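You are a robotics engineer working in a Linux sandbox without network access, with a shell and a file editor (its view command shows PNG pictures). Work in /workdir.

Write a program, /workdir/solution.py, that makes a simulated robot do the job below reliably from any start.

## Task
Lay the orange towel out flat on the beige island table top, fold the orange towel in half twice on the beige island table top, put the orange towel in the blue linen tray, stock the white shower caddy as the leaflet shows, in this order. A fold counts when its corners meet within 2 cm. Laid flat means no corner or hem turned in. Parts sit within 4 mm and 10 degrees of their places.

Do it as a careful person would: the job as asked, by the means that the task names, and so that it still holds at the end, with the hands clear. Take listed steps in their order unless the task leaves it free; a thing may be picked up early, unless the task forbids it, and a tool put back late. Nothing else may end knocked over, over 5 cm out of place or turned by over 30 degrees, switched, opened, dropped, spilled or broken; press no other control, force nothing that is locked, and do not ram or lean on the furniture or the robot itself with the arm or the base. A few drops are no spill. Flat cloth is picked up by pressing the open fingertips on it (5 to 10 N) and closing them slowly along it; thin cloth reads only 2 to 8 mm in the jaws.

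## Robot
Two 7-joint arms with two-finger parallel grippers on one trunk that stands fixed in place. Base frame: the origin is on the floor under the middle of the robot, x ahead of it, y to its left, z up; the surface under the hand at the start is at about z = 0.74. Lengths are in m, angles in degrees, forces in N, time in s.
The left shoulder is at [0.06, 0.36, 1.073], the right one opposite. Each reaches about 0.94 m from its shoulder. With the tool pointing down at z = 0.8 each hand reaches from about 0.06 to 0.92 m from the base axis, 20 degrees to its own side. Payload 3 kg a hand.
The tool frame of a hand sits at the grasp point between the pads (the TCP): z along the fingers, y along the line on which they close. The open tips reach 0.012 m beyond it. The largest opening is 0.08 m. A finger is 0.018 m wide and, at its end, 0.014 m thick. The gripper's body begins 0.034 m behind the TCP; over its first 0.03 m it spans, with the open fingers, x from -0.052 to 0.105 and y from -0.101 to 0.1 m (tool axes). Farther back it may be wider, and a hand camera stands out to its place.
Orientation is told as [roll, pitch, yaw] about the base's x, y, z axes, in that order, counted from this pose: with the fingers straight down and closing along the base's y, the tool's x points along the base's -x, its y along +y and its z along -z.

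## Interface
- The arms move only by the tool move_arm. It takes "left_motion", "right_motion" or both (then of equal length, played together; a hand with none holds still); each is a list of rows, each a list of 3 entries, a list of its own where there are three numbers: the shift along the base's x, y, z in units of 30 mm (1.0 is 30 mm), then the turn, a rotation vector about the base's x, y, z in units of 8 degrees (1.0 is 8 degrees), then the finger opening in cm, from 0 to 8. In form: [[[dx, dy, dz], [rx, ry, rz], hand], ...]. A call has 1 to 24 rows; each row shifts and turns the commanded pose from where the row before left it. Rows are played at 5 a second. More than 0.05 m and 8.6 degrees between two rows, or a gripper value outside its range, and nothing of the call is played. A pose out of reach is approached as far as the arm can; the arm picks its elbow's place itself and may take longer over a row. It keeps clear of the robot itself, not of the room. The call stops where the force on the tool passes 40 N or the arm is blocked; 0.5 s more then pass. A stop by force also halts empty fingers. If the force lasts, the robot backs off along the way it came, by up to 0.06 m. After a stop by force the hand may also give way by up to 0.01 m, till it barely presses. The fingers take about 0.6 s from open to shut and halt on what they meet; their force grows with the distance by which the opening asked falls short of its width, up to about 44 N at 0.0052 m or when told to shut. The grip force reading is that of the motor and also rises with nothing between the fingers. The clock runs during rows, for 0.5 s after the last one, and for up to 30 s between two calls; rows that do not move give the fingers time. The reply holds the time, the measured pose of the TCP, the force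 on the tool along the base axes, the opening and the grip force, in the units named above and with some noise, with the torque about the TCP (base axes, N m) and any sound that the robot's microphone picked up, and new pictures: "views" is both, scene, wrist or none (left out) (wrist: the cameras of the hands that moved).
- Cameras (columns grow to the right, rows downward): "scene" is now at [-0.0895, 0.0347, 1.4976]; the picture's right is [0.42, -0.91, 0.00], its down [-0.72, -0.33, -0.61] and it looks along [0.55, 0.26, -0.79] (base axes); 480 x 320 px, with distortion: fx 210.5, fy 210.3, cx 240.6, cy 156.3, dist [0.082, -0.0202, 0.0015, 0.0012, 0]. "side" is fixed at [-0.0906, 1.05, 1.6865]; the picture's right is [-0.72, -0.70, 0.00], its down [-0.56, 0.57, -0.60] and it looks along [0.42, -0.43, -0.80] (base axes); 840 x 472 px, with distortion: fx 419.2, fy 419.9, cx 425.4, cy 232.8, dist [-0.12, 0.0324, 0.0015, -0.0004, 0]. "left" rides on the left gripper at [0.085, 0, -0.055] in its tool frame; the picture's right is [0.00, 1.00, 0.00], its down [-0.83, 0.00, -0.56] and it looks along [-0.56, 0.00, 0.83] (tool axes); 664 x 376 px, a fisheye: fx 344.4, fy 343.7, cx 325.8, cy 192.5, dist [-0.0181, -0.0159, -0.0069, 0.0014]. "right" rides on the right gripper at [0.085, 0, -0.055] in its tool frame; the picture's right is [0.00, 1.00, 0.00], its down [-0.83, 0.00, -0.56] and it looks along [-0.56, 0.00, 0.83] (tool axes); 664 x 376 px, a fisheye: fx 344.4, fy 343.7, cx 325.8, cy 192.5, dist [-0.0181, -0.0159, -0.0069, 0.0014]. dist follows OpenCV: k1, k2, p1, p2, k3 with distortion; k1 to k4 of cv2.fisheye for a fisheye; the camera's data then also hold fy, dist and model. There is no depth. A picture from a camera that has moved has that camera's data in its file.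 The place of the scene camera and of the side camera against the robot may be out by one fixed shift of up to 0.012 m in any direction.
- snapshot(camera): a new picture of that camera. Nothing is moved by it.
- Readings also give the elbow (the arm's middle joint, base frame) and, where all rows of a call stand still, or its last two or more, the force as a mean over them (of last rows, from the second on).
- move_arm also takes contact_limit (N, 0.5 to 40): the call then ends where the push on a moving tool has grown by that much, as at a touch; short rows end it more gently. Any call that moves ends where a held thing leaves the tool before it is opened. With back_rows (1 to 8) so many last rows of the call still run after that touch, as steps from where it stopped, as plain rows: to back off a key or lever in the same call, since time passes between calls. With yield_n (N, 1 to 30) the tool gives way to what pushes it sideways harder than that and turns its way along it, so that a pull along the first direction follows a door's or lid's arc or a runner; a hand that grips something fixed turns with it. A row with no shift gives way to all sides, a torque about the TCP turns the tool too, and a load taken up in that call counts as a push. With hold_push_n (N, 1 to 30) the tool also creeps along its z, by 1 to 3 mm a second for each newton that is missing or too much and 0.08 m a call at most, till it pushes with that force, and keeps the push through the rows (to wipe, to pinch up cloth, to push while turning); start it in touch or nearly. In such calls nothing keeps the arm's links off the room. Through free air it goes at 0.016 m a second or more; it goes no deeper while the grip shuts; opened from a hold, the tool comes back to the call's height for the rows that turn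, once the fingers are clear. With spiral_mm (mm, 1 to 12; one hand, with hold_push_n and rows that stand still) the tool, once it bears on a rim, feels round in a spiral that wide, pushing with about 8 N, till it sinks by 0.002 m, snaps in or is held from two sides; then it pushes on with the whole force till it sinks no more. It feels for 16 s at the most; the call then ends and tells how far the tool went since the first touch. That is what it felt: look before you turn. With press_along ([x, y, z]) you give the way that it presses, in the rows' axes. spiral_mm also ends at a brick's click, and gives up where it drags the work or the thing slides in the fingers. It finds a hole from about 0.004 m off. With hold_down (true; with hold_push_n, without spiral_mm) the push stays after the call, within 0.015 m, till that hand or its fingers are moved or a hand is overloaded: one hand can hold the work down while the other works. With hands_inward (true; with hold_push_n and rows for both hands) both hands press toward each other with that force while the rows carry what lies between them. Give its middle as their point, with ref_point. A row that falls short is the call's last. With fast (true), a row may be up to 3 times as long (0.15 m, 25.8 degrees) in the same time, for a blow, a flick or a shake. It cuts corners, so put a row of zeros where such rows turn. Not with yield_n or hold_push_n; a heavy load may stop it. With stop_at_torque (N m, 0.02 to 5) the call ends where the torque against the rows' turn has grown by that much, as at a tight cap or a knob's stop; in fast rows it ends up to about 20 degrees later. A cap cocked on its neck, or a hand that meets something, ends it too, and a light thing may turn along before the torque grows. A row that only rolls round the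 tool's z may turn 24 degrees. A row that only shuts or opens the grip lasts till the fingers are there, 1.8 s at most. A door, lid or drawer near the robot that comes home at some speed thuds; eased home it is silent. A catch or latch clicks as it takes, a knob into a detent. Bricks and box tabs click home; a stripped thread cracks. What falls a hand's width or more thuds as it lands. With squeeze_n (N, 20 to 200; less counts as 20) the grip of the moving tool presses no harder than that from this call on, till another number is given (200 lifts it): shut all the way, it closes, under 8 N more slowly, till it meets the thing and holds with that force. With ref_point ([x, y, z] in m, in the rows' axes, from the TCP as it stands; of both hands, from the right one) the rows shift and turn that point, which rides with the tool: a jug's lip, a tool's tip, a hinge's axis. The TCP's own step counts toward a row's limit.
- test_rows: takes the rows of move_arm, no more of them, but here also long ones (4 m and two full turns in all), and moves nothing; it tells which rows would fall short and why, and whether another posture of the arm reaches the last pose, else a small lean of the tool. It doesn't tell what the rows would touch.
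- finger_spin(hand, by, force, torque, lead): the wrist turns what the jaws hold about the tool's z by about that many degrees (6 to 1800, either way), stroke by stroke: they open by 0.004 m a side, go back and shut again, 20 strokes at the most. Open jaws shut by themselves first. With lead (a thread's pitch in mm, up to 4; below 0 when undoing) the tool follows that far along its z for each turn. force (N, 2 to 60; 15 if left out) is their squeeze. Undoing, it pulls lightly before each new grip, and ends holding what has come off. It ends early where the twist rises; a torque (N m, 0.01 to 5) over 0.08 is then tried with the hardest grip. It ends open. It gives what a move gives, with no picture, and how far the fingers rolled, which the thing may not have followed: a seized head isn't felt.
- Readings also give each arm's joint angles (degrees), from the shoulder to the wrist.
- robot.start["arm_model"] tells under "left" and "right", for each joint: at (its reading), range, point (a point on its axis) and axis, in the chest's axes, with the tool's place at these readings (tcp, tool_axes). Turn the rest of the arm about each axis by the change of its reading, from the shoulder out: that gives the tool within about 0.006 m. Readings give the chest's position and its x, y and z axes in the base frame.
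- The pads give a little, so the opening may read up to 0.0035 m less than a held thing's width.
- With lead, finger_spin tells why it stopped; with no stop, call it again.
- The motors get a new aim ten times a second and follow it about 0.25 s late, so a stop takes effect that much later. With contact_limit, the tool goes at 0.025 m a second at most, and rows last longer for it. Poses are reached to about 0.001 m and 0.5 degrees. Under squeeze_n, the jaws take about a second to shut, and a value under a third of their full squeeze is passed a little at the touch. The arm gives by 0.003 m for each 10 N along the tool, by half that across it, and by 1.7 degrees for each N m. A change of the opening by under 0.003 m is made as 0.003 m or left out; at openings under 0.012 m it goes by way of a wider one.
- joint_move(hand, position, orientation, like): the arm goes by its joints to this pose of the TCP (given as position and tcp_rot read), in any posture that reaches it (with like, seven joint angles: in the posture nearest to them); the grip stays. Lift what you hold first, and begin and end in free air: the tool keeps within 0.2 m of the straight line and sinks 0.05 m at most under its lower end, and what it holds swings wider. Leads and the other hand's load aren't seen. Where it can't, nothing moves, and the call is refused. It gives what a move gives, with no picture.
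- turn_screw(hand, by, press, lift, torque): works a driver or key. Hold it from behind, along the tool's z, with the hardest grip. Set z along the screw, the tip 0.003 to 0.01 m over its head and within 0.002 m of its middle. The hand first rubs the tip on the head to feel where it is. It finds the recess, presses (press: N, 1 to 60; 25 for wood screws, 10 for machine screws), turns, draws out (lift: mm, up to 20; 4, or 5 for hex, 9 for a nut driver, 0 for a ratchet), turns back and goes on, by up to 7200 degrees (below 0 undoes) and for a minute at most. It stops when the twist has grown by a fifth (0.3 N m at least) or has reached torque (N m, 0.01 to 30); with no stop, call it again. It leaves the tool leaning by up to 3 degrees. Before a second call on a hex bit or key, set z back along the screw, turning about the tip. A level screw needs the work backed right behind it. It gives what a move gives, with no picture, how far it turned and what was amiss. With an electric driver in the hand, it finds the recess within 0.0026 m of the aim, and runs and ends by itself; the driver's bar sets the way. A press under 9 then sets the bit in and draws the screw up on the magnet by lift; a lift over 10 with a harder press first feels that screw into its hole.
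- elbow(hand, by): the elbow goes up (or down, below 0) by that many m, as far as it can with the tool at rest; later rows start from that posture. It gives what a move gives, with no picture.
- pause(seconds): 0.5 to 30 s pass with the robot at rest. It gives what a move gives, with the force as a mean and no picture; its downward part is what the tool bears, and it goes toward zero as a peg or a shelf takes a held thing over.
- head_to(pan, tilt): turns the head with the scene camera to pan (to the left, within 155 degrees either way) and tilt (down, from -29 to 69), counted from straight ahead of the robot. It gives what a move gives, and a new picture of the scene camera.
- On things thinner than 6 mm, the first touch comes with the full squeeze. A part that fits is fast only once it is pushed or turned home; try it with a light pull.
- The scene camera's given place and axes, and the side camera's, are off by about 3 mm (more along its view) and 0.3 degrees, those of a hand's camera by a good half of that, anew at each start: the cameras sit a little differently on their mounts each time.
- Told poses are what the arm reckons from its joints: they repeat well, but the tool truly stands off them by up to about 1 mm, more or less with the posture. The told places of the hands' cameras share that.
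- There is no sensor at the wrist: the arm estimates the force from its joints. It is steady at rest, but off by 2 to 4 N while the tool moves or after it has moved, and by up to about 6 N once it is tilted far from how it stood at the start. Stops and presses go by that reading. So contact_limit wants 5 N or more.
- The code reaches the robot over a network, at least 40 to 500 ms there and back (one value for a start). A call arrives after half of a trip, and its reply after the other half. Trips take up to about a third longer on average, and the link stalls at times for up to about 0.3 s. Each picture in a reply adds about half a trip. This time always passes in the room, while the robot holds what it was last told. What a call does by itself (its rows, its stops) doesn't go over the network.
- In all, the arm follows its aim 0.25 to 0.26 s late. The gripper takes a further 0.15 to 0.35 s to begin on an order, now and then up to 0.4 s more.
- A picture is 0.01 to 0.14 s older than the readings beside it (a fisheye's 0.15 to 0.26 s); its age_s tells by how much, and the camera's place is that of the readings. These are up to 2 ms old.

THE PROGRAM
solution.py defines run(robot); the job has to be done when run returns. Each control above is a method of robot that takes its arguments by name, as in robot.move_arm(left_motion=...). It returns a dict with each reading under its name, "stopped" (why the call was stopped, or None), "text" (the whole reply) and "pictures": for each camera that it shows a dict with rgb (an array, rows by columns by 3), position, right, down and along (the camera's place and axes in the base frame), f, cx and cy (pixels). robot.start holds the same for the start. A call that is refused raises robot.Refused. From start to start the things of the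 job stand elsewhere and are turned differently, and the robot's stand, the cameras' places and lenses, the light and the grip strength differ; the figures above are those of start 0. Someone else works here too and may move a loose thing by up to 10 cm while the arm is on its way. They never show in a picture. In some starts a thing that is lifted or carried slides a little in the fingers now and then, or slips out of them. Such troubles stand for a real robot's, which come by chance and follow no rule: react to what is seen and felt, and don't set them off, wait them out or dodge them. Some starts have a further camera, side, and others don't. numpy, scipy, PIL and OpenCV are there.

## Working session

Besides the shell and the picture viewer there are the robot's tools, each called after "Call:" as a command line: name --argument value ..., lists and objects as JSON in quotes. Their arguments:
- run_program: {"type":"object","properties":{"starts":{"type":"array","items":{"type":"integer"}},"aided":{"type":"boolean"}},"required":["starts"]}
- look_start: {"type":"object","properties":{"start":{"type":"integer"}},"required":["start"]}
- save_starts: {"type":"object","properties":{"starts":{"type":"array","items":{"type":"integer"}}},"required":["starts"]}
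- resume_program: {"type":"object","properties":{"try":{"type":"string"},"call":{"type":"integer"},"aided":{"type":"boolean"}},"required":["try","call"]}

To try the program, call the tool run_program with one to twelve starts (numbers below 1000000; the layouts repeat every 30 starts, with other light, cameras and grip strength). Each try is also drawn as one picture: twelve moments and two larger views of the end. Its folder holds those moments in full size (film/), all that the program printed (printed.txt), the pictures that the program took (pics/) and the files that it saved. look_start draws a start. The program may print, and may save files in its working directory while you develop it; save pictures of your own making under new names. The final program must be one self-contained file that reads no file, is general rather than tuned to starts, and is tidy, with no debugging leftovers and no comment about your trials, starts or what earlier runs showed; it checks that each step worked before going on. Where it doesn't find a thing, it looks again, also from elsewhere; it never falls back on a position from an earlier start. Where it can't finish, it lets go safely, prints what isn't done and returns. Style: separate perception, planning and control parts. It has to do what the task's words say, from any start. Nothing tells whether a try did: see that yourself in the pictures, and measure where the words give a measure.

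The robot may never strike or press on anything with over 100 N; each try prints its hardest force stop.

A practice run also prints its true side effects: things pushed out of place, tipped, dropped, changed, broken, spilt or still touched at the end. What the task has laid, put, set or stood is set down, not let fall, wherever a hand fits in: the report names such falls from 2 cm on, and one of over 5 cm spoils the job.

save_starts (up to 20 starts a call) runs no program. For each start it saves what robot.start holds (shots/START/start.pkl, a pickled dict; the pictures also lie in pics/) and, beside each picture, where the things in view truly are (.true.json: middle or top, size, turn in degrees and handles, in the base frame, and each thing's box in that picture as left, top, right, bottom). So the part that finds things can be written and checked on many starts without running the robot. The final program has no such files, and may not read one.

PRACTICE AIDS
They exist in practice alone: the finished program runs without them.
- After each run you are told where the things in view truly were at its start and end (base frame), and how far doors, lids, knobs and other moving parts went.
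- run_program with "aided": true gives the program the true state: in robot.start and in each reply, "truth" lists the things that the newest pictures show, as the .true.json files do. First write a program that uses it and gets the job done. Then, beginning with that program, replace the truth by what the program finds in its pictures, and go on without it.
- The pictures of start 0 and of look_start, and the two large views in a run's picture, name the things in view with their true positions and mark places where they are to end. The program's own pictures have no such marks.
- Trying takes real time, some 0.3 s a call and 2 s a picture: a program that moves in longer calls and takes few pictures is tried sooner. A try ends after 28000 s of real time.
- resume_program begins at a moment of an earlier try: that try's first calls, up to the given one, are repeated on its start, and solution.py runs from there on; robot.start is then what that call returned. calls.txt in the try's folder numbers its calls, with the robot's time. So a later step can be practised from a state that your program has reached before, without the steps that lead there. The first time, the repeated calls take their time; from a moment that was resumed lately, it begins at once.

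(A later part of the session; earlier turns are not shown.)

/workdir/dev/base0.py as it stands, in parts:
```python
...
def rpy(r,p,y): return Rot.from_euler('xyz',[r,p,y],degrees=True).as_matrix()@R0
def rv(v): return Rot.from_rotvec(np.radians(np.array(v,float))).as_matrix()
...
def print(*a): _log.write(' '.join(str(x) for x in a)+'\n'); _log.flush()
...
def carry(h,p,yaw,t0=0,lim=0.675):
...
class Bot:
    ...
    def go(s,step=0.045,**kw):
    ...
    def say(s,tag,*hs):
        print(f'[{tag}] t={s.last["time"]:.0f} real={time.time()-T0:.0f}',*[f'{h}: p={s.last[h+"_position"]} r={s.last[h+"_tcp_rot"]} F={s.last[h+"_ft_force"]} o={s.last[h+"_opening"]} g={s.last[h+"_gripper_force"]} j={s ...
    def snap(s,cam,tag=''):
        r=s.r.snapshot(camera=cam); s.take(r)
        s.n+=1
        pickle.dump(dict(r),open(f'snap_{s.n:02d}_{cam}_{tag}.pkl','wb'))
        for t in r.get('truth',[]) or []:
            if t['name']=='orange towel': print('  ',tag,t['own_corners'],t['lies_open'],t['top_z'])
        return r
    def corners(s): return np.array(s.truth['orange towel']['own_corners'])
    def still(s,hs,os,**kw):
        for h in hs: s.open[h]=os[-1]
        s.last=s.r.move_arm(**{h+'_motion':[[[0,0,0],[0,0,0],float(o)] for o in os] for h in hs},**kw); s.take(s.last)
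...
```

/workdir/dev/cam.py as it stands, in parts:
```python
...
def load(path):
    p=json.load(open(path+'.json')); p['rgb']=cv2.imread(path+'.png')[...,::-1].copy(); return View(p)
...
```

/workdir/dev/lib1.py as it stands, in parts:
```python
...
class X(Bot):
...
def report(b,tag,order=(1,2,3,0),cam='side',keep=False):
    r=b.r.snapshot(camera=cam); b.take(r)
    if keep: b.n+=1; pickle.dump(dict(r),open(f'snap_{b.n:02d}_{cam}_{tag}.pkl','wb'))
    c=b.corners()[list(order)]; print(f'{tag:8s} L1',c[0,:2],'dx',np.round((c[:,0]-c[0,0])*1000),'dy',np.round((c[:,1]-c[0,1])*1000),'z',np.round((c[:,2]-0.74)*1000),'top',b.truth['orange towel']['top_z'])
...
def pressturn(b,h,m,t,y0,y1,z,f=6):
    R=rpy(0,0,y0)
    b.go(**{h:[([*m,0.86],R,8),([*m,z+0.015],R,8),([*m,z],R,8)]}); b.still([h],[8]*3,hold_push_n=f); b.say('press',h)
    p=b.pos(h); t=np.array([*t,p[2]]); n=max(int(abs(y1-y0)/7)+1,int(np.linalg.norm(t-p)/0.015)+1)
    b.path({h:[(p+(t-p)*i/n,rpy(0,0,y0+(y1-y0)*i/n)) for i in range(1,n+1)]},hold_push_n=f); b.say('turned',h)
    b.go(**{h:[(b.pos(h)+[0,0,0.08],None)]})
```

```bash
cd /workdir; cat dev/e6.py dev/e7.py dev/cam.py dev/sheet.py dev/show.py dev/multi.py dev/summ.py
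```

```text
import os
def pinchpose(h,xy,yaw):
    best=None
    for dy in (0,-15,15,-30,30,-45,45):
        for t in (0,-5,5,-10,10,-15,15,20,30,40):
            R=rpy(0,t,yaw+dy); sp=span(h,[*xy,0.755],R)
            c=abs(dy)/30+abs(t)/15+max(0,sp-0.70)*300+max(0,0.25-sp)*300
            if best is None or c<best[0]: best=(c,R)
    return best[1]
def run(robot):
    b=Bot(robot); print(os.getcwd(),sys.argv)
    rng=np.random.default_rng(int(robot.start['pictures']['scene']['f']*1000))
    first=int(rng.choice([1,3])); mode=str(rng.choice(['neutral','neutral','r140','vertical'])); print('VAR',first,mode)
    o=np.array(b.truth['blue linen tray_top']['top'])-[0.49,0.015,0.744]; o[2]=0; print('off',o)
    def T(x,y,z): return np.array([x,y,z])+o
    c=b.corners(); d=unit(np.array(b.truth['orange towel']['centre'][:2])-c[first][:2]); a=ang(d)
    az=ang(c[first][:2]-SH[L][:2])
    while a>az+110: a-=360
    flip=0
    if a<az-200: a+=180; flip=180
    print('yaw',a,flip)
    b.go(left=[carry(L,T(0.5,0.35,1.0),a/2),carry(L,[*c[first][:2],0.92],a)],right=[carry(Rr,T(0.42,-0.05,1.0),40),carry(Rr,T(0.42,-0.08,0.98),70)])
    xy=c[first][:2]+0.028*d
    b.pinch({L:(xy,pinchpose(L,xy,a))})
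    ya=-90+flip
    b.go(left=[carry(L,T(0.5,0.28,0.95),a),carry(L,T(0.47,0.22,1.2),(a+ya)/2),carry(L,T(0.45,0.19,1.325),ya)])
    b.still([L],[0]*6)
    b.go(left=[carry(L,T(0.45,0.41,1.10),ya)],step=0.03)
    b.snap('right','tail'); k=first^2
    c=b.corners(); d=unit(b.pos(L)[:2]-c[k][:2]); xy=c[k][:2]+0.028*d
    b.pinch({Rr:(xy,pinchpose(Rr,xy,ang(d)))})
    b.go(left=[carry(L,T(0.45,0.42,1.14),ya),carry(L,T(0.40,0.48,1.18),ya)],right=[carry(Rr,T(0.48,0.18,0.9),90),carry(Rr,T(0.40,0.04,1.03),90)])
    b.go(left=carry(L,T(0.40,0.55,1.2),ya),right=carry(Rr,T(0.40,-0.01,1.02),90),contact_limit=5)
    b.say('taut',L,Rr); b.snap('side','taut'); b.snap('right','taut')
    dist=np.linalg.norm(b.pos(L)-b.pos(Rr))-0.02; print('dist',dist)
    g=np.radians(20)
    def two(x,z,y=0.03): return carry(L,T(x,y+dist*np.cos(g),z+dist*np.sin(g)),ya),carry(Rr,T(x,y,z),90,0)
    P=[two(0.34,0.97),two(0.35,0.92),two(0.46,0.81),two(0.60,0.80)]
    b.go(left=[p[0] for p in P],right=[p[1] for p in P],step=0.03)
    R=carry(L,T(0.68,0.45,0.84),ya)[1]
    b.go(left=[carry(L,T(0.66,0.48,0.90),ya),(T(0.68,0.45,0.84),R),(T(0.68,0.45,0.84),R,6),carry(L,T(0.64,0.42,0.93),ya),(T(0.55,0.29,0.97),rpy(0,15,0))])
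    b.snap('left','flaps')
    c=b.corners(); k2=k^1; xy=c[k2][:2]+[0.028,0]
    b.pinch({L:(xy,pinchpose(L,xy,0))})
    def pair(x,z,gap,yl,yr,t=0,y=0.30,dz=0): return carry(L,T(x,y+gap/2,z-dz),yl,t,0.70),carry(Rr,T(x,y-gap/2,z),yr,t,0.70)
    def both(P,**kw): b.go(left=[p[0] for p in P],right=[p[1] for p in P],**kw)
    if mode=='neutral':
        both([pair(0.55,0.92,0.2,-45,90,y=0.15),pair(0.5,1.1,0.15,-90,90,y=0.2),pair(0.48,1.3,0.15,-90,90,y=0.25)]); yl,yr=-90,90
    if mode=='r140':
        both([pair(0.55,0.92,0.2,-30,110,y=0.15),pair(0.5,1.1,0.2,-45,140,y=0.2),pair(0.48,1.3,0.2,-45,140,y=0.25)]); yl,yr=-45,140
    if mode=='vertical':
        both([pair(0.55,0.92,0.2,-45,90,y=0.15),pair(0.5,1.15,0.17,-90,90,y=0.2,dz=0.1),pair(0.48,1.35,0.16,-90,90,y=0.25,dz=0.16),pair(0.48,1.3,0.16,-90,90,y=0.25)]); yl,yr=-90,90
    b.still([L,Rr],[0]*3); b.snap('side','slack')
    both([pair(0.48,1.3,0.21,yl,yr)])
    both([pair(0.48,1.3,0.31,yl,yr)],contact_limit=5)
    b.say('taut',L,Rr); b.snap('side','taut2'); b.snap('scene','taut2')
    dist=np.linalg.norm(b.pos(L)-b.pos(Rr))-0.006; print('dist',dist)
    both([pair(0.52,1.25,dist,yl,yr,45)])
    both([pair(0.71,1.24,dist,yl,yr,45),pair(0.66,1.15,dist,yl,yr,35),pair(0.53,0.96,dist,yl,yr,15),pair(0.39,0.80,dist,yl,yr,0),pair(0.32,0.768,dist,yl,yr,0)],step=0.048)
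    b.say('laid',L,Rr)
    b.still([L,Rr],[4])
    P=[[(b.pos(h)+[0,0,0.04],None,4),(b.pos(h)+[0.08,0,0.14],None,4)] for h in (L,Rr)]
    b.go(left=P[0]+[carry(L,T(0.52,0.30,1.1),0)+(8,),(T(0.56,0.30,1.19),rpy(0,22,0),8)],right=P[1]+[(T(0.4,-0.05,1.0),rpy(0,0,45),8)]*2)
    b.snap('left','laidT')
    b.say('end',L)
def run(robot):
    b=X(robot); print('off [0 0]')
    for name,xh,fw,dn,fast in [('a',0.68,0.048,0.045,False),('b',0.66,0.06,0.08,True),('c',0.70,0.035,0.06,True)]:
        if 'orange towel' not in b.truth: b.snap(L,'s')
        c=b.corners(); near=np.argsort(c[:,0])[:2]; kr,kl=near[np.argsort(c[near,1])]
        pl=c[kl,:2]+0.032*unit([1,-1]); pr=c[kr,:2]+0.032*unit([1,1])
        b.pinch({L:(pl,pinchpose(L,pl,-45)),Rr:(pr,pinchpose(Rr,pr,45))},w=5.5)
        gap=np.linalg.norm(pl-pr); print('gap',gap)
        def pair(x,z,g,t=0,y=0.305): return carry(L,b.T(x,y+g/2,z),-45,t,0.70),carry(Rr,b.T(x,y-g/2,z),45,t,0.70)
        x0=xh-3*fw
        b.both([pair(0.38,0.9,gap-0.02),pair(x0,1.1,gap-0.02,25),pair(x0,1.245,gap-0.02,45)],step=0.04)
        b.both([pair(x0,1.245,0.30,45)],contact_limit=5); b.say('taut',L,Rr)
        g=np.linalg.norm(b.pos(L)-b.pos(Rr))-0.004; print('g',g); b.snap('side',name+'hang')
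        top=pair(xh,1.245,g,45)
        def at(x,z): 
            p=pair(x,z,g); return ((p[0][0],top[0][1]),(p[1][0],top[1][1]))
        b.both([at(x0,1.245)]); b.still([L,Rr],[0]*4)
        P=[at(x0+fw*i,1.245) for i in (1,2,3)]+[at(xh,1.245-dn*i) for i in range(1,int(round(0.135/dn))+1)]
        b.rows(P,fast=fast); b.snap('side',name+'touch')
        b.both([pair(0.56,0.96,g,20),pair(0.40,0.81,g),pair(0.335,0.775,g),pair(0.312,0.760,g)],step=0.04)
        b.say('laid',L,Rr); b.release([L,Rr]); b.look(name)
import numpy as np, cv2, json, pickle
class View:
    def __init__(s,p):
        s.rgb=np.asarray(p['rgb']); s.pos=np.array(p['position'],float)
        A=np.array([p['right'],p['down'],p['along']],float); u,_,vt=np.linalg.svd(A); s.A=u@vt
        s.f=np.array([p['f'],p.get('fy',p['f'])]); s.c=np.array([p['cx'],p['cy']]); s.k=np.array(p.get('dist',[0]*5),float); s.fish=p.get('model')=='fisheye'
    def project(s,P):
        q=(np.asarray(P,float)-s.pos)@s.A.T
        if s.fish:
            r=np.hypot(q[...,0],q[...,1])+1e-12; t=np.arctan2(r,q[...,2]); t2=np.minimum(t,1.35)**2
            d=t*(1+t2*(s.k[0]+t2*(s.k[1]+t2*(s.k[2]+t2*s.k[3]))))
            return q[...,:2]*(d/r)[...,None]*s.f+s.c
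        z=np.maximum(q[...,2],1e-3); x=q[...,0]/z; y=q[...,1]/z; r2=np.minimum(x*x+y*y,3)
        g=1+r2*(s.k[0]+r2*(s.k[1]+r2*s.k[4]))
        return np.stack([x*g+2*s.k[2]*x*y+s.k[3]*(r2+2*x*x),y*g+s.k[2]*(r2+2*y*y)+2*s.k[3]*x*y],-1)*s.f+s.c
    def rays(s,px):
        m=(np.asarray(px,float)-s.c)/s.f
        if s.fish:
            d=np.hypot(m[...,0],m[...,1])+1e-12; t=d.copy()
            for _ in range(12):
                t2=np.minimum(t,1.35)**2; t=d/(1+t2*(s.k[0]+t2*(s.k[1]+t2*(s.k[2]+t2*s.k[3]))))
            q=np.concatenate([m*(np.sin(t)/d)[...,None],np.cos(t)[...,None]],-1)
        else:
            K=np.eye(3); u=cv2.undistortPoints(m.reshape(-1,1,2),K,s.k).reshape(m.shape)
            q=np.concatenate([u,np.ones(m.shape[:-1]+(1,))],-1); q/=np.linalg.norm(q,axis=-1,keepdims=True)
        return q@s.A
    def on_plane(s,px,z):
        d=s.rays(px); return s.pos+d*((z-s.pos[2])/d[...,2])[...,None]
    def ortho(s,x0,x1,y0,y1,z,res,img=None):
        X,Y=np.meshgrid(np.arange(x1,x0,-res),np.arange(y1,y0,-res),indexing='ij')
        uv=s.project(np.stack([X,Y,np.full_like(X,z)],-1)).astype(np.float32)
        return cv2.remap(s.rgb if img is None else img,uv[...,0],uv[...,1],cv2.INTER_CUBIC)
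def load(path):
    p=json.load(open(path+'.json')); p['rgb']=cv2.imread(path+'.png')[...,::-1].copy(); return View(p)
def save(n,im): cv2.imwrite('/workdir/tmp/'+n+'.png',np.ascontiguousarray(im[...,::-1]) if im.ndim==3 else im)
def grid(im,x1,y1,res,step=0.05,col=(255,0,0)):
    im=im.copy()
    for x in np.arange(np.floor(x1/step)*step,x1-im.shape[0]*res,-step):
        r=int(round((x1-x)/res)); cv2.line(im,(0,r),(12,r),col); cv2.putText(im,f'{x:.2f}',(13,r+4),0,0.35,col)
        for y in np.arange(np.floor(y1/step)*step,y1-im.shape[1]*res,-step):
            c=int(round((y1-y)/res)); cv2.drawMarker(im,(c,r),col,0,5)
    for y in np.arange(np.floor(y1/step)*step,y1-im.shape[1]*res,-step):
        c=int(round((y1-y)/res)); cv2.putText(im,f'{y:.2f}',(c-12,10),0,0.35,col)
    return im
import sys,glob,pickle,numpy as np,cv2
sys.path.insert(0,'/workdir/dev')
from cam import *
def snap(f):
    r=pickle.load(open(f,'rb')); v=View(next(iter(r['pictures'].values()))); T=[t for t in r.get('truth',[]) or [] if t['name']=='orange towel']
    return v,(np.array(T[0]['own_corners']) if T else None)
def marked(f,scale=1):
    v,c=snap(f); im=cv2.resize(v.rgb,None,fx=scale,fy=scale,interpolation=cv2.INTER_CUBIC)
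    if c is not None:
        for i,p in enumerate(v.project(c)*scale): cv2.circle(im,tuple(int(a) for a in p),6,(0,0,255),1); cv2.putText(im,str(i),(int(p[0])+6,int(p[1])),0,0.4,(0,0,255))
    return im
def top(f,x0=0.25,x1=0.85,y0=0.1,y1=0.58,res=0.0012,z=0.745):
    v,c=snap(f); im=v.ortho(x0,x1,y0,y1,z,res)
    if c is not None:
        for i,q in enumerate(v.on_plane(v.project(c),z)):
            p=(int((y1-q[1])/res),int((x1-q[0])/res)); cv2.circle(im,p,8,(0,0,255),1); cv2.putText(im,str(i),(p[0]+8,p[1]),0,0.4,(0,0,255))
    return im
def tile(ims,n):
    h=max(i.shape[0] for i in ims); w=max(i.shape[1] for i in ims)
    ims=[np.pad(i,((0,h-i.shape[0]),(0,w-i.shape[1]),(0,0))) for i in ims]
    while len(ims)%n: ims.append(ims[0]*0)
    return np.vstack([np.hstack(ims[i:i+n]) for i in range(0,len(ims),n)])
import sys; sys.path.insert(0,'/workdir/dev')
from sheet import *
d=sorted(glob.glob('/workdir/runs/*'))[-1] if len(sys.argv)<2 else glob.glob('/workdir/runs/'+sys.argv[1])[0]
print(d); W=int(sys.argv[2]) if len(sys.argv)>2 else 170
for l in open(d+'/log.txt'):
    if ' right: ' in l and 'left: ' in l:
        a,b=l.split(' right: '); print(a[:W]); print('      right:',b[:W-25].rstrip())
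    else: print(l[:W].rstrip())
ims=[]
for f in sorted(glob.glob(d+'/snap*')):
    if f.endswith('T.pkl'): ims.append(top(f,0.25,0.80,-0.11,0.58,0.00125)); continue
    im=marked(f)
    if '_side_' in f: im=im[20:340,200:700]
    elif 'scene' not in f: im=im[::-1,::-1]
    ims.append(cv2.resize(im,(552,int(552*im.shape[0]/im.shape[1])),interpolation=cv2.INTER_AREA))
save('a',tile(ims,3))
import sys,re; sys.path.insert(0,'/workdir/dev')
from sheet import *
pre=sys.argv[1]; tags=sys.argv[2].split(','); n=int(sys.argv[3]) if len(sys.argv)>3 else 4; W=int(sys.argv[4]) if len(sys.argv)>4 else 400
ims=[]
for d in sorted(glob.glob(f'/workdir/runs/{pre}*'),key=lambda d:int(d.split('start')[1])):
    m=re.search(r'off \[(.*)\]',open(d+'/log.txt').read()); o=[float(x) for x in m.group(1).replace(',',' ').split()] if m else [0,0]
    for tag in tags:
        for f in sorted(glob.glob(d+f'/snap*{tag}.pkl')):
            if f.endswith('T.pkl'): im=top(f,0.25+o[0],0.85+o[0],0.03+o[1],0.58+o[1],0.55/W)
            else:
                im=marked(f)
                if 'side' in f: im=im[0:340,250:700]
                elif 'scene' not in f: im=im[::-1,::-1]
                im=cv2.resize(im,(W,int(W*im.shape[0]/im.shape[1])),interpolation=cv2.INTER_AREA)
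            im=np.ascontiguousarray(im); cv2.putText(im,d.split('start')[1]+' '+f.split('_')[-1][:-4],(4,16),0,0.55,(255,0,0),2); ims.append(im)
save('a',tile(ims,n))
import pickle, json, glob, numpy as np, cv2
def things(s):
    d={}
    for f in glob.glob(f'shots/{s}/pics/*.true.json'):
        for t in json.load(open(f))['things']:
            d[t['name']+('_top' if 'top' in t else '')]=t
    return d
if __name__=='__main__':
  for s in range(30):
    st=pickle.load(open(f'shots/{s}/start.pkl','rb'))
    print('==',s,list(st['pictures']),st['left_position'],st['right_position'],st['head pan, tilt'],st['chest position'])
    for k,t in sorted(things(s).items()):
        print('   ',k,t.get('centre',t.get('top')),t.get('size'),t.get('yaw'),t.get('tilt'),t.get('lies_open',''))
```

View /workdir/start0/pics/000_side.png

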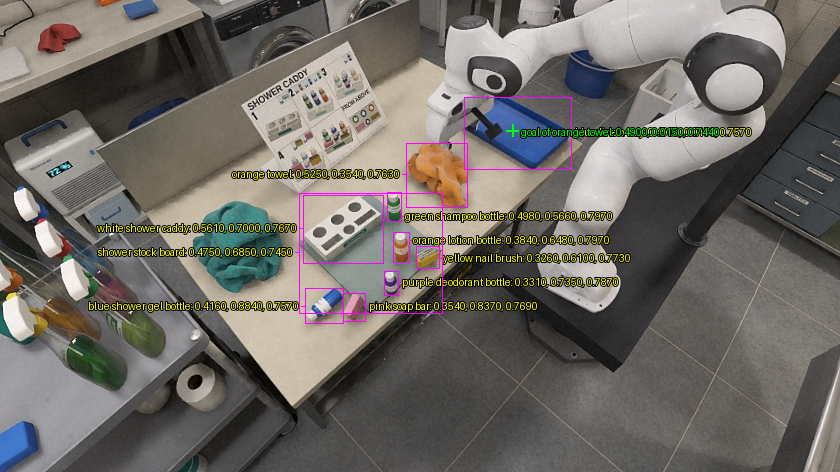

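```bash
cd /workdir; python dev/summ.py | head -60; python - <<'E'
import json
print(json.dumps(json.load(open('shots/0/pics/000_scene.true.json')))[:3500])
E
ls shots/0/pics; cat runs/024_start9/log.txt | cut -c1-200; cat runs/024_start9/calls.txt | tail -40 | cut -c1-150
```

```text
== 0 ['scene', 'right', 'left', 'side'] [0.3981, 0.4244, 1.0213] [0.4848, 0.0264, 1.0318] [25.0, 52.3] [0.0, 0.0001, 1.0731]
    beige island table top_top [0.674, 0.485, 0.74] [1.19, 0.778] -90.0 None 
    blue linen tray [0.49, 0.015, 0.757] [0.22, 0.33, 0.035] -90.0 0 
    blue linen tray_top [0.49, 0.015, 0.744] [0.214, 0.324] -90.0 None 
    blue shower gel bottle [0.416, 0.884, 0.757] [0.035, 0.035, 0.095] -179.0 90 
    green shampoo bottle [0.498, 0.566, 0.797] [0.035, 0.035, 0.095] -45.0 0 
    orange lotion bottle [0.384, 0.648, 0.797] [0.035, 0.035, 0.095] -7.0 0 
    orange towel [0.525, 0.354, 0.763] None None None 0.24
    pink soap bar [0.354, 0.837, 0.769] [0.056, 0.022, 0.046] -70.0 12 
    purple deodorant bottle [0.331, 0.735, 0.787] [0.03, 0.03, 0.075] 111.0 0 
    shower stock board [0.475, 0.685, 0.745] [0.26, 0.3, 0.01] -90.0 0 
    white shower caddy [0.561, 0.7, 0.767] [0.194, 0.098, 0.034] -90.0 0 
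    yellow nail brush [0.326, 0.61, 0.773] [0.062, 0.02, 0.046] -104.0 0 
== 1 ['scene', 'right', 'left', 'side'] [0.313, 0.4162, 1.0988] [0.4828, 0.0524, 1.0247] [30.6, 53.3] [0.0002, -0.0001, 1.073]
    beige island table top_top [0.674, 0.485, 0.74] [1.19, 0.778] -90.0 None 
    blue linen tray [0.49, 0.015, 0.757] [0.22, 0.33, 0.035] -90.0 0 
    blue linen tray_top [0.49, 0.015, 0.744] [0.214, 0.324] -90.0 None 
    blue shower gel bottle [0.476, 0.881, 0.758] [0.035, 0.035, 0.095] -2.0 90 
    green shampoo bottle [0.423, 0.556, 0.797] [0.035, 0.035, 0.095] -176.0 0 
    orange lotion bottle [0.394, 0.755, 0.797] [0.035, 0.035, 0.095] 113.0 0 
    orange towel [0.525, 0.354, 0.763] None None None 0.24
    pink soap bar [0.42, 0.616, 0.773] [0.056, 0.022, 0.046] -14.0 0 
    purple deodorant bottle [0.337, 0.517, 0.755] [0.03, 0.03, 0.075] 0.0 90 
    yellow nail brush [0.327, 0.707, 0.773] [0.062, 0.02, 0.046] -178.0 0 
== 2 ['scene', 'right', 'left', 'side'] [0.3134, 0.464, 1.0962] [0.4772, 0.0874, 1.0967] [27.0, 49.7] [-0.0, -0.0001, 1.0731]
    beige island table top_top [0.724, 0.485, 0.74] [1.19, 0.778] -90.0 None 
    blue linen tray [0.54, 0.015, 0.757] [0.22, 0.33, 0.035] -90.0 0 
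    blue linen tray_top [0.54, 0.015, 0.744] [0.214, 0.324] -90.0 None 
    blue shower gel bottle [0.456, 0.769, 0.797] [0.035, 0.035, 0.095] 116.0 0 
    green shampoo bottle [0.527, 0.485, 0.757] [0.035, 0.035, 0.095] -3.0 90 
    orange lotion bottle [0.52, 0.767, 0.797] [0.035, 0.035, 0.095] -173.0 0 
    orange towel [0.575, 0.355, 0.763] None None None 0.24
    pink soap bar [0.362, 0.787, 0.77] [0.056, 0.022, 0.046] -149.0 16 
    purple deodorant bottle [0.399, 0.695, 0.787] [0.03, 0.03, 0.075] -162.0 0 
    yellow nail brush [0.452, 0.641, 0.773] [0.062, 0.02, 0.046] -172.0 0 
== 3 ['scene', 'right', 'left', 'side'] [0.4126, 0.5034, 1.0707] [0.4059, 0.0602, 1.1065] [24.2, 51.4] [0.0001, 0.0, 1.0731]
    beige island table top_top [0.674, 0.485, 0.74] [1.19, 0.778] -90.0 None 
    blue linen tray [0.49, 0.015, 0.757] [0.22, 0.33, 0.035] -90.0 0 
    blue linen tray_top [0.49, 0.015, 0.744] [0.214, 0.324] -90.0 None 
    blue shower gel bottle [0.431, 0.747, 0.797] [0.035, 0.035, 0.095] -24.0 0 
    green shampoo bottle [0.351, 0.721, 0.797] [0.035, 0.035, 0.095] -75.0 0 
    orange lotion bottle [0.503, 0.479, 0.758] [0.035, 0.035, 0.095] -178.0 90 
    orange towel [0.525, 0.355, 0.763] None None None 0.24
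    pink soap bar [0.332, 0.651, 0.773] [0.056, 0.022, 0.046] -56.0 0 
    purple deodorant bottle [0.376, 0.573, 0.787] [0.03, 0.03, 0.075] -136.0 0 
    shower stock board [0.475, 0.685, 0.745] [0.26, 0.3, 0.01] -90.0 0 
    white shower caddy [0.561, 0.7, 0.767] [0.194, 0.098, 0.034] -90.0 0 
    yellow nail brush [0.402, 0.656, 0.773] [0.062, 0.02, 0.046] -95.0 0 
== 4 ['scene', 'right', 'left', 'side'] [0.3603, 0.4364, 1.0305] [0.5475, 0.0265, 1.0309] [29.7, 51.9] [0.0001, -0.0, 1.073]
    beige island table top_top [0.674, 0.535, 0.74] [1.19, 0.778] -90.0 None 
    blue linen tray [0.49, 0.065, 0.757] [0.22, 0.33, 0.035] -90.0 0 
    blue linen tray_top [0.49, 0.065, 0.744] [0.214, 0.324] -90.0 None 
    blue shower gel bottle [0.435, 0.852, 0.797] [0.035, 0.035, 0.095] -100.0 0 
    green shampoo bottle [0.462, 0.766, 0.797] [0.035, 0.035, 0.095] 119.0 0 
    orange lotion bottle [0.336, 0.657, 0.797] [0.035, 0.035, 0.095] -77.0 0 
    orange towel [0.525, 0.404, 0.763] None None None 0.24
    pink soap bar [0.44, 0.675, 0.773] [0.056, 0.022, 0.046] -173.0 0 
    purple deodorant bottle [0.5, 0.616, 0.787] [0.03, 0.03, 0.075] 29.0 0 
    shower stock board [0.475, 0.735, 0.745] [0.26, 0.3, 0.01] -90.0 0 
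    yellow nail brush [0.35, 0.744, 0.773] [0.062, 0.02, 0.046] -84.0 0 
{"time_s": 0.0, "things": [{"name": "orange towel", "centre": [0.525, 0.354, 0.763], "corners": [[0.398, 0.368, 0.743], [0.643, 0.255, 0.752], [0.609, 0.409, 0.776], [0.38, 0.404, 0.766]], "top_z": 0.806, "own_corners": [[0.516, 0.32, 0.742], [0.643, 0.255, 0.752], [0.636, 0.3, 0.773], [0.398, 0.368, 0.743]], "lies_open": 0.24, "box": [209, 117, 263, 155]}, {"name": "beige island table top", "top": [0.674, 0.485, 0.74], "size": [1.19, 0.778], "yaw": -90.0}, {"name": "blue linen tray", "top": [0.49, 0.015, 0.744], "size": [0.214, 0.324], "yaw": -90.0}, {"name": "green shampoo bottle", "centre": [0.498, 0.566, 0.797], "size": [0.035, 0.035, 0.095], "yaw": -45.0, "tilt": 0, "foot_top_z": [0.75, 0.845], "box": [186, 109, 197, 128]}, {"name": "blue shower gel bottle", "centre": [0.416, 0.884, 0.757], "size": [0.035, 0.035, 0.095], "yaw": -179.0, "tilt": 90, "foot_top_z": [0.733, 0.781], "box": [120, 111, 140, 123]}, {"name": "orange lotion bottle", "centre": [0.384, 0.648, 0.797], "size": [0.035, 0.035, 0.095], "yaw": -7.0, "tilt": 0, "foot_top_z": [0.75, 0.845], "box": [155, 119, 169, 139]}, {"name": "purple deodorant bottle", "centre": [0.331, 0.735, 0.787], "size": [0.03, 0.03, 0.075], "yaw": 111.0, "tilt": 0, "foot_top_z": [0.75, 0.825], "box": [133, 125, 146, 140]}, {"name": "pink soap bar", "centre": [0.354, 0.837, 0.769], "size": [0.056, 0.022, 0.046], "yaw": -70.0, "tilt": 12, "foot_top_z": [0.74, 0.798], "box": [118, 120, 134, 131]}, {"name": "yellow nail brush", "centre": [0.326, 0.61, 0.773], "size": [0.062, 0.02, 0.046], "yaw": -104.0, "tilt": 0, "foot_top_z": [0.75, 0.796], "box": [156, 136, 169, 152]}, {"name": "blue linen tray", "centre": [0.49, 0.015, 0.757], "size": [0.22, 0.33, 0.035],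 "yaw": -90.0, "tilt": 0, "foot_top_z": [0.74, 0.775], "box": [265, 129, 339, 209]}, {"name": "shower stock board", "centre": [0.475, 0.685, 0.745], "size": [0.26, 0.3, 0.01], "yaw": -90.0, "tilt": 0, "foot_top_z": [0.74, 0.75], "box": [128, 108, 208, 152]}, {"name": "white shower caddy", "centre": [0.561, 0.7, 0.767], "size": [0.194, 0.098, 0.034], "yaw": -90.0, "tilt": 0, "foot_top_z": [0.75, 0.784], "box": [154, 95, 198, 122]}]}
000_left.json
000_left.png
000_left.true.json
000_right.json
000_right.png
000_right.true.json
000_scene.json
000_scene.png
000_scene.true.json
000_side.json
000_side.png
000_side.true.json
off [0 0]
   s [[0.293, 0.444, 0.743], [0.289, 0.155, 0.751], [0.759, 0.146, 0.743], [0.766, 0.443, 0.743]] 0.99 0.751
[pinched] t=206 real=37 left: p=[0.5276, 0.419, 0.7565] r=[0.2, -2.6, -90.1] F=[-0.2, -1.1, 9.1] o=0.0046 g=36.7 j=[7.0, 27.6, -10.5, 138.7, 28.2, 15.9, -119.7] right: p=[0.5273, 0.176, 0.7558] r=[0.0
short right 0.007 [0.255  0.1735 1.0079] [23.8, 23.7, 38.2, 105.9, 27.2, 77.1, -37.9]
hang     L1 [0.237 0.446] dx [  0.   2.   4. -17.] dy [   0.    8. -295. -286.] z [41. 53. 37. 43.] top 1.013
[low] t=215 real=93 left: p=[0.2542, 0.4191, 0.8235] r=[-45.1, -2.0, -87.9] F=[-1.2, -0.6, -0.9] o=0.0042 g=37.1 j=[11.2, 4.9, -22.9, 160.6, -4.5, 59.8, -97.2] right: p=[0.2544, 0.1743, 0.8246] r=[44.
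short left 0.018 [0.5217 0.4192 0.8136] [8.3, 37.5, -16.1, 106.8, 6.6, 82.4, -101.0]
short right 0.033 [0.5071 0.1742 0.8132] [34.2, 82.7, 24.6, 26.1, 8.0, 104.0, -44.5]
on       L1 [0.316 0.451] dx [ 0.  6. -9. -9.] dy [   0.    3. -298. -292.] z [ 8. 11.  3. 16.] top 0.817
free     L1 [0.385 0.446] dx [0. 6. 1. 1.] dy [   0.    3. -299. -293.] z [ 7. 11.  3. 15.] top 0.777
[press] t=234 real=176 left: p=[0.5024, 0.2998, 0.7605] r=[0.1, 0.1, -90.1] F=[-2.2, 0.9, 3.8] o=0.0801 g=0.1 j=[16.6, 24.2, -6.4, 144.7, 12.9, 11.4, -91.9]
[turned] t=238 real=192 left: p=[0.47, 0.3209, 0.7597] r=[-0.1, -0.4, -0.3] F=[-0.1, 0.8, 5.8] o=0.0801 g=0.0 j=[31.0, 23.6, -17.4, 148.7, 40.1, 10.7, -24.7]
   turnT [[0.312, 0.231, 0.751], [0.601, 0.188, 0.755], [0.605, 0.188, 0.743], [0.314, 0.225, 0.747]] 0.5 0.755
turned   L1 [0.314 0.225] dx [  0.  -2. 291. 287.] dy [  0.   6. -37. -37.] z [ 7. 11.  3. 15.] top 0.755
[pinched] t=252 real=231 left: p=[0.4581, 0.4102, 0.759] r=[0.4, -3.1, -89.9] F=[-0.9, -0.8, 9.3] o=0.008 g=36.6 j=[122.0, -29.8, -142.8, 147.6, -59.4, 16.9, -56.0] right: p=[0.4579, 0.2328, 0.7591] r
short right 0.006 [0.2548 0.2304 0.9242] [27.3, 46.7, 39.3, 91.2, 24.2, 77.6, -35.9]
hang     L1 [0.254 0.191] dx [  0.   6. -45. -43.] dy [  0. 188. 172.  32.] z [ 53. -67. -33.  64.] top 0.93
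[low] t=259 real=271 left: p=[0.2555, 0.4111, 0.8427] r=[-56.9, -1.4, -87.4] F=[-1.2, -1.7, 0.2] o=0.007 g=32.2 j=[58.6, 22.5, -62.7, 153.1, 12.2, 75.3, -111.0] right: p=[0.2551, 0.2301, 0.8428] r=[56
short left 0.02 [0.4351 0.4107 0.8322] [33.5, 40.1, -41.1, 116.8, 15.9, 91.6, -111.4]
short right 0.037 [0.4176 0.2299 0.8313] [38.7, 86.4, 32.3, 23.1, 12.9, 108.7, -35.8]
on       L1 [0.336 0.191] dx [  0. -97. -98.   3.] dy [  0. 194. 171.  31.] z [  3. -49.  -1.  11.] top 0.836
short left 0.025 [0.5752 0.4107 0.7764] [25.9, 35.7, -30.8, 121.3, 29.1, 44.4, -115.8]
short right 0.032 [0.5683 0.229  0.7764] [41.2, 82.9, 19.0, 26.9, -7.6, 78.1, -42.7]
free     L1 [0.461 0.188] dx [   0. -130. -103.    2.] dy [  0. 191. 168.  30.] z [ 3.  3. 18. 14.] top 0.785
   f2T [[0.463, 0.218, 0.754], [0.461, 0.188, 0.743], [0.331, 0.379, 0.743], [0.358, 0.356, 0.758]] 0.37 0.785
74 188.4 s move_arm
75 190.1 s move_arm
76 191.6 s move_arm
77 194.7 s move_arm
78 195.1 s snapshot
79 195.7 s snapshot
80 199.9 s move_arm
81 202.1 s move_arm
82 206.4 s move_arm
83 212.0 s move_arm
84 212.4 s snapshot
85 215.4 s move_arm
86 219.5 s move_arm
87 220.0 s snapshot
88 223.1 s move_arm
89 224.8 s move_arm
90 226.9 s move_arm
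91 227.3 s snapshot
92 229.9 s move_arm
93 233.0 s move_arm
94 234.4 s move_arm
95 238.1 s move_arm
96 239.4 s move_arm
97 241.5 s move_arm
98 242.0 s snapshot
99 242.6 s snapshot
100 246.1 s move_arm
101 248.3 s move_arm
102 252.1 s move_arm
103 255.9 s move_arm
104 256.3 s snapshot
105 258.9 s move_arm
106 261.8 s move_arm
107 262.2 s snapshot
108 265.5 s move_arm
109 271.4 s move_arm
110 273.0 s move_arm
111 273.4 s snapshot
112 277.1 s move_arm
113 277.5 s snapshotTraceback (most recent call last):
  File "/workdir/dev/summ.py", line 11, in <module>
    print('==',s,list(st['pictures']),st['left_position'],st['right_position'],st['head pan, tilt'],st['chest position'])
    ~~~~~^^^^^^^^^^^^^^^^^^^^^^^^^^^^^^^^^^^^^^^^^^^^^^^^^^^^^^^^^^^^^^^^^^^^^^^^^^^^^^^^^^^^^^^^^^^^^^^^^^^^^^^^^^^^^^^^
BrokenPipeError: [Errno 32] Broken pipe
```

```bash
cd /workdir; tail -3 runs/023_start9/calls.txt; tail -4 runs/023_start9/log.txt | cut -c1-200; cat > dev/e22.py <<'E'
def run(robot):
    b=X(robot); print('off [0 0]')
    rep=lambda t,**k: report(b,t,order=(0,1,2,3),**k)
    rep('start'); c=b.corners()
    b.go(left=([0.40,0.55,1.05],rpy(0,0,0),8))
    mx=c[:,0].mean()+0.078; hy=c[:,1].mean()
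    for name,w,ins,f,roll in [('a',8,0.045,25,0),('b',8,0.025,25,0),('c',7,0.045,15,0),('d',8,0.02,15,12)]:
        R=rv([-roll,0,0])@rpy(0,0,0)
        p=[mx,hy-ins]
        b.go(right=[([*p,0.84],R,w),([*p,0.785],R,w),([*p,0.772],R,w)])
        b.still([Rr],[w,w,w,w,0,0],hold_push_n=f); b.say(name,Rr); b.snap(Rr,name)
        b.still([Rr],[0,0,0,w,w],hold_push_n=6); b.say('opened',Rr)
        b.go(right=([*p,0.84],R,w)); rep(name)
E
cat dev/base0.py dev/lib1.py dev/e22.py > solution.py
```

```text
130 287.4 s move_arm
131 287.8 s snapshot
132 288.4 s snapshot
laid     L1 [0.38  0.384] dx [  0. -13. -18.  -8.] dy [  0. -10. -13.   1.] z [ 3.  5. 14. 26.] top 0.779
   laid [[0.38, 0.384, 0.743], [0.372, 0.385, 0.766], [0.362, 0.371, 0.754], [0.367, 0.374, 0.745]] 0.25 0.779
free     L1 [0.378 0.383] dx [  0. -13. -19.  -9.] dy [  0. -10. -13.   1.] z [ 3.  5. 14. 26.] top 0.776
   free [[0.378, 0.383, 0.743], [0.369, 0.384, 0.766], [0.359, 0.37, 0.754], [0.365, 0.373, 0.745]] 0.28 0.776
```

Call:
resume_program --try "runs/023_start9" --call 132 --aided true

```text
start 9: the program ran to its end; ended at 337 s after 26 calls; force stops 0; side effects: sc towel is still touched; picture: runs/025_start9/film.png
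truly, at the start (base frame, m): orange towel middle [0.525, 0.354, 0.763], its own corners [[0.516, 0.32, 0.742], [0.643, 0.255, 0.752], [0.636, 0.3, 0.773], [0.398, 0.368, 0.743]], 24% lying open; beige island table top top [0.674, 0.485, 0.74], turned -90.0 degrees; blue linen tray top [0.49, 0.015, 0.744], turned -90.0 degrees; green shampoo bottle middle [0.402, 0.56, 0.797], turned -127.0 degrees; blue shower gel bottle middle [0.458, 0.748, 0.797], turned -146.0 degrees; orange lotion bottle middle [0.524, 0.557, 0.797], turned 98.0 degrees; purple deodorant bottle middle [0.43, 0.685, 0.787], turned 18.0 degrees; pink soap bar middle [0.367, 0.8, 0.773], turned -93.0 degrees; yellow nail brush middle [0.379, 0.633, 0.773], turned -162.0 degrees; blue linen tray middle [0.49, 0.015, 0.757], turned -90.0 degrees; shower stock board middle [0.475, 0.685, 0.745], turned -90.0 degrees; white shower caddy middle [0.561, 0.7, 0.767], turned -90.0 degrees
truly, at the end (base frame, m): orange towel middle [0.439, 0.283, 0.753], its own corners [[0.387, 0.394, 0.743], [0.375, 0.407, 0.762], [0.366, 0.391, 0.748], [0.378, 0.392, 0.744]], 27% lying open; beige island table top top [0.674, 0.485, 0.74], turned -90.0 degrees; blue linen tray top [0.491, 0.008, 0.744], turned -90.0 degrees; green shampoo bottle middle [0.402, 0.56, 0.797], turned -127.0 degrees; blue shower gel bottle middle [0.458, 0.748, 0.797], turned -146.0 degrees; orange lotion bottle middle [0.524, 0.557, 0.797], turned 98.0 degrees; purple deodorant bottle middle [0.43, 0.685, 0.787], turned 18.0 degrees; pink soap bar middle [0.367, 0.8, 0.773], turned -93.0 degrees; yellow nail brush middle [0.379, 0.633, 0.773], turned -162.0 degrees; blue linen tray middle [0.491, 0.008, 0.757], turned -90.0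 degrees; shower stock board middle [0.475, 0.685, 0.745], turned -90.0 degrees; white shower caddy middle [0.561, 0.7, 0.767], turned -90.0 degrees
```

```bash
cd /workdir; python dev/show.py '025*' 150
```

```text
/workdir/runs/025_start9
off [0 0]
start    L1 [0.378 0.383] dx [  0.  -9. -19. -13.] dy [  0.   1. -13. -10.] z [ 3. 26. 14.  5.] top 0.776
[a] t=301 real=286 right: p=[0.448, 0.3357, 0.7626] r=[0.5, -0.5, 0.1] F=[1.1, -0.5, 23.6] o=0.0189 g=36.2 j=[63.7, 76.6, -6.9, 40.2, 7.3, 62.9, 58.8]
   a [[0.384, 0.368, 0.743], [0.383, 0.379, 0.759], [0.37, 0.367, 0.756], [0.372, 0.357, 0.743]] 0.22 0.783
[opened] t=304 real=306 right: p=[0.4461, 0.3334, 0.7633] r=[-0.4, 0.1, 0.3] F=[1.0, 2.9, 8.9] o=0.0794 g=0.0 j=[63.7, 76.5, -6.8, 40.1, 7.2, 64.1, 58
short right 0.006 [0.4453 0.3318 0.834 ] [64.4, 65.0, -6.9, 50.9, 7.1, 64.1, 58.5]
a        L1 [0.382 0.375] dx [  0.  -7. -15. -11.] dy [ 0.  2. -8. -7.] z [ 3. 23. 10.  5.] top 0.775
short right 0.067 [0.4453 0.3496 0.8385] [63.3, 76.8, -6.4, 28.4, 6.5, 74.8, 60.3]
[b] t=309 real=319 right: p=[0.4453, 0.3483, 0.8168] r=[0.2, 0.0, -0.1] F=[0.8, -0.6, -1.0] o=0.0798 g=0.0 j=[63.3, 78.1, -6.2, 29.2, 6.5, 72.7, 60.2]
   b [[0.382, 0.375, 0.743], [0.375, 0.377, 0.763], [0.367, 0.367, 0.75], [0.371, 0.368, 0.745]] 0.27 0.775
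[opened] t=313 real=325 right: p=[0.4443, 0.3477, 0.8035] r=[0.2, 0.0, -0.1] F=[-0.9, 0.6, -0.4] o=0.0798 g=0.0 j=[63.1, 80.8, -6.1, 26.1, 6.4, 73.0,
short right 0.025 [0.4439 0.3488 0.8153] [63.2, 80.1, -6.2, 25.7, 6.4, 74.3, 60.4]
b        L1 [0.382 0.375] dx [  0.  -7. -15. -11.] dy [ 0.  2. -8. -7.] z [ 3. 23. 10.  5.] top 0.775
[c] t=321 real=353 right: p=[0.4478, 0.3336, 0.7632] r=[0.1, -0.5, -0.3] F=[-0.2, -2.3, 15.2] o=0.0168 g=34.4 j=[61.5, 75.5, -1.4, 41.7, 1.1, 62.5, 61
   c [[0.388, 0.367, 0.743], [0.387, 0.376, 0.766], [0.377, 0.367, 0.763], [0.378, 0.356, 0.743]] 0.22 0.787
[opened] t=325 real=371 right: p=[0.446, 0.3331, 0.7635] r=[-0.4, -0.2, 0.0] F=[0.5, 2.7, 8.0] o=0.0696 g=0.1 j=[61.5, 75.5, -1.3, 41.6, 1.0, 63.1, 60
c        L1 [0.382 0.375] dx [  0.  -3. -13.  -7.] dy [ 0.  5. -5. -4.] z [ 3. 18.  9.  4.] top 0.775
short right 0.067 [0.4462 0.3377 0.8359] [61.8, 75.7, -1.6, 30.1, 0.3, 76.7, 61.4]
[d] t=332 real=386 right: p=[0.4456, 0.3352, 0.7911] r=[-2.7, 0.1, -0.1] F=[1.5, 1.5, -1.2] o=0.0 g=27.0 j=[61.7, 80.7, -1.5, 27.4, 0.3, 74.4, 61.4]
   d [[0.382, 0.375, 0.743], [0.379, 0.38, 0.758], [0.369, 0.37, 0.749], [0.375, 0.371, 0.744]] 0.27 0.775
[opened] t=335 real=399 right: p=[0.4451, 0.3343, 0.7826] r=[-2.7, 0.1, -0.1] F=[0.9, 1.5, -0.7] o=0.0798 g=0.0 j=[61.7, 81.1, -1.5, 28.0, 0.2, 73.3,
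short right 0.061 [0.4446 0.3343 0.7838] [61.8, 79.4, -1.7, 30.8, 0.5, 72.2, 61.4]
d        L1 [0.387 0.394] dx [  0. -12. -21.  -9.] dy [ 0. 13. -3. -2.] z [ 3. 22.  8.  4.] top 0.774
```

View /workdir/tmp/a.png

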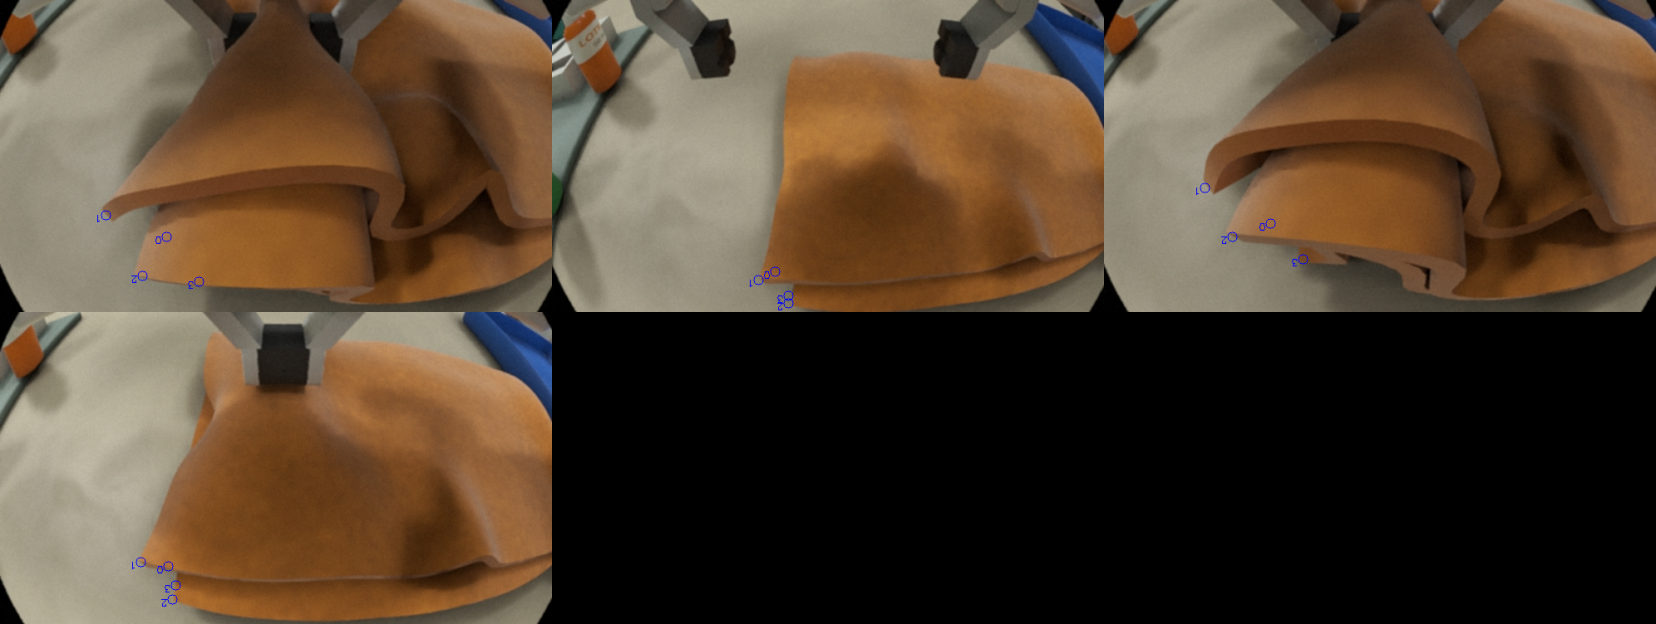

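```bash
cd /workdir; cat > dev/e23.py <<'E'
def run(robot):
    b=X(robot); print('off [0 0]')
    rep=lambda t,**k: report(b,t,order=(0,1,2,3),**k)
    rep('start'); c=b.corners()
    m=[c[:,0].mean()+0.078,c[:,1].mean()-0.115]
    b.go(right=([0.42,-0.02,0.98],rpy(0,0,90),8))
    pressturn(b,L,m,[0.46,0.28],0,-90,0.773)
    b.go(left=[([0.45,0.35,0.95],rpy(0,0,-60),8),([0.42,0.5,1.05],rpy(0,0,-30),8)]); rep('turned'); c=b.corners()
    w=8; R=rpy(0,0,90)
    p=[c[:,0].mean()-0.045,c[:,1].mean()-0.078]; R=carry(Rr,[*p,0.76],90,0,0.70)[1]
    b.go(right=[([*p,0.86],R,w),([*p,0.785],R,w),([*p,0.772],R,w)])
    b.still([Rr],[w,w,w,w,0,0],hold_push_n=18); b.say('pinch',Rr); b.snap(Rr,'pinch')
    R=rpy(0,0,90)
    b.go(right=[([p[0]-0.03,p[1],0.86],R),([p[0]-0.10,p[1]-0.02,1.03],R),([0.255,0.015,1.03],R)],step=0.03); rep('hang'); b.snap('side','hang'); b.snap('scene','hang')
    b.go(right=[([0.255,0.015,0.85],R),([0.30,0.015,0.82],R),([0.42,0.015,0.81],R)],step=0.025); b.snap('side','half'); b.snap(Rr,'half')
    b.go(right=[([0.54,0.015,0.80],R),([0.565,0.015,0.772],R)],step=0.025); rep('in'); b.snap(Rr,'in')
    b.still([Rr],[0,0,0,w,w],hold_push_n=6); b.say('opened',Rr)
    b.go(right=[([0.565,0.015,0.85],R,8),([0.49,0.015,1.0],rpy(0,15,0),8)]); rep('free'); b.snap(Rr,'endT'); b.snap(Rr,'end')
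E
cat dev/base0.py dev/lib1.py dev/e23.py > solution.py
```

```text
(no output)
```

Call:
resume_program --try "runs/023_start9" --call 132 --aided true

```text
start 9: the program ran to its end; ended at 338 s after 26 calls; force stops 0; side effects: none; picture: runs/026_start9/film.png
truly, at the start (base frame, m): orange towel middle [0.525, 0.354, 0.763], its own corners [[0.516, 0.32, 0.742], [0.643, 0.255, 0.752], [0.636, 0.3, 0.773], [0.398, 0.368, 0.743]], 24% lying open; beige island table top top [0.674, 0.485, 0.74], turned -90.0 degrees; blue linen tray top [0.49, 0.015, 0.744], turned -90.0 degrees; green shampoo bottle middle [0.402, 0.56, 0.797], turned -127.0 degrees; blue shower gel bottle middle [0.458, 0.748, 0.797], turned -146.0 degrees; orange lotion bottle middle [0.524, 0.557, 0.797], turned 98.0 degrees; purple deodorant bottle middle [0.43, 0.685, 0.787], turned 18.0 degrees; pink soap bar middle [0.367, 0.8, 0.773], turned -93.0 degrees; yellow nail brush middle [0.379, 0.633, 0.773], turned -162.0 degrees; blue linen tray middle [0.49, 0.015, 0.757], turned -90.0 degrees; shower stock board middle [0.475, 0.685, 0.745], turned -90.0 degrees; white shower caddy middle [0.561, 0.7, 0.767], turned -90.0 degrees
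truly, at the end (base frame, m): orange towel middle [0.496, 0.02, 0.759], its own corners [[0.526, 0.078, 0.747], [0.62, 0.073, 0.75], [0.609, 0.086, 0.747], [0.581, 0.086, 0.747]], 25% lying open; beige island table top top [0.674, 0.485, 0.74], turned -90.0 degrees; blue linen tray top [0.491, 0.008, 0.744], turned -90.0 degrees; green shampoo bottle middle [0.402, 0.56, 0.797], turned -127.0 degrees; blue shower gel bottle middle [0.458, 0.748, 0.797], turned -146.0 degrees; orange lotion bottle middle [0.524, 0.557, 0.797], turned 98.0 degrees; purple deodorant bottle middle [0.43, 0.685, 0.787], turned 18.0 degrees; pink soap bar middle [0.367, 0.8, 0.773], turned -93.0 degrees; yellow nail brush middle [0.379, 0.633, 0.773], turned -162.0 degrees; blue linen tray middle [0.491, 0.008, 0.757], turned -90.0 degrees; shower stock board middle [0.475, 0.685, 0.745], turned -90.0 degrees; white shower caddy middle [0.561, 0.7, 0.767], turned -90.0 degrees
```

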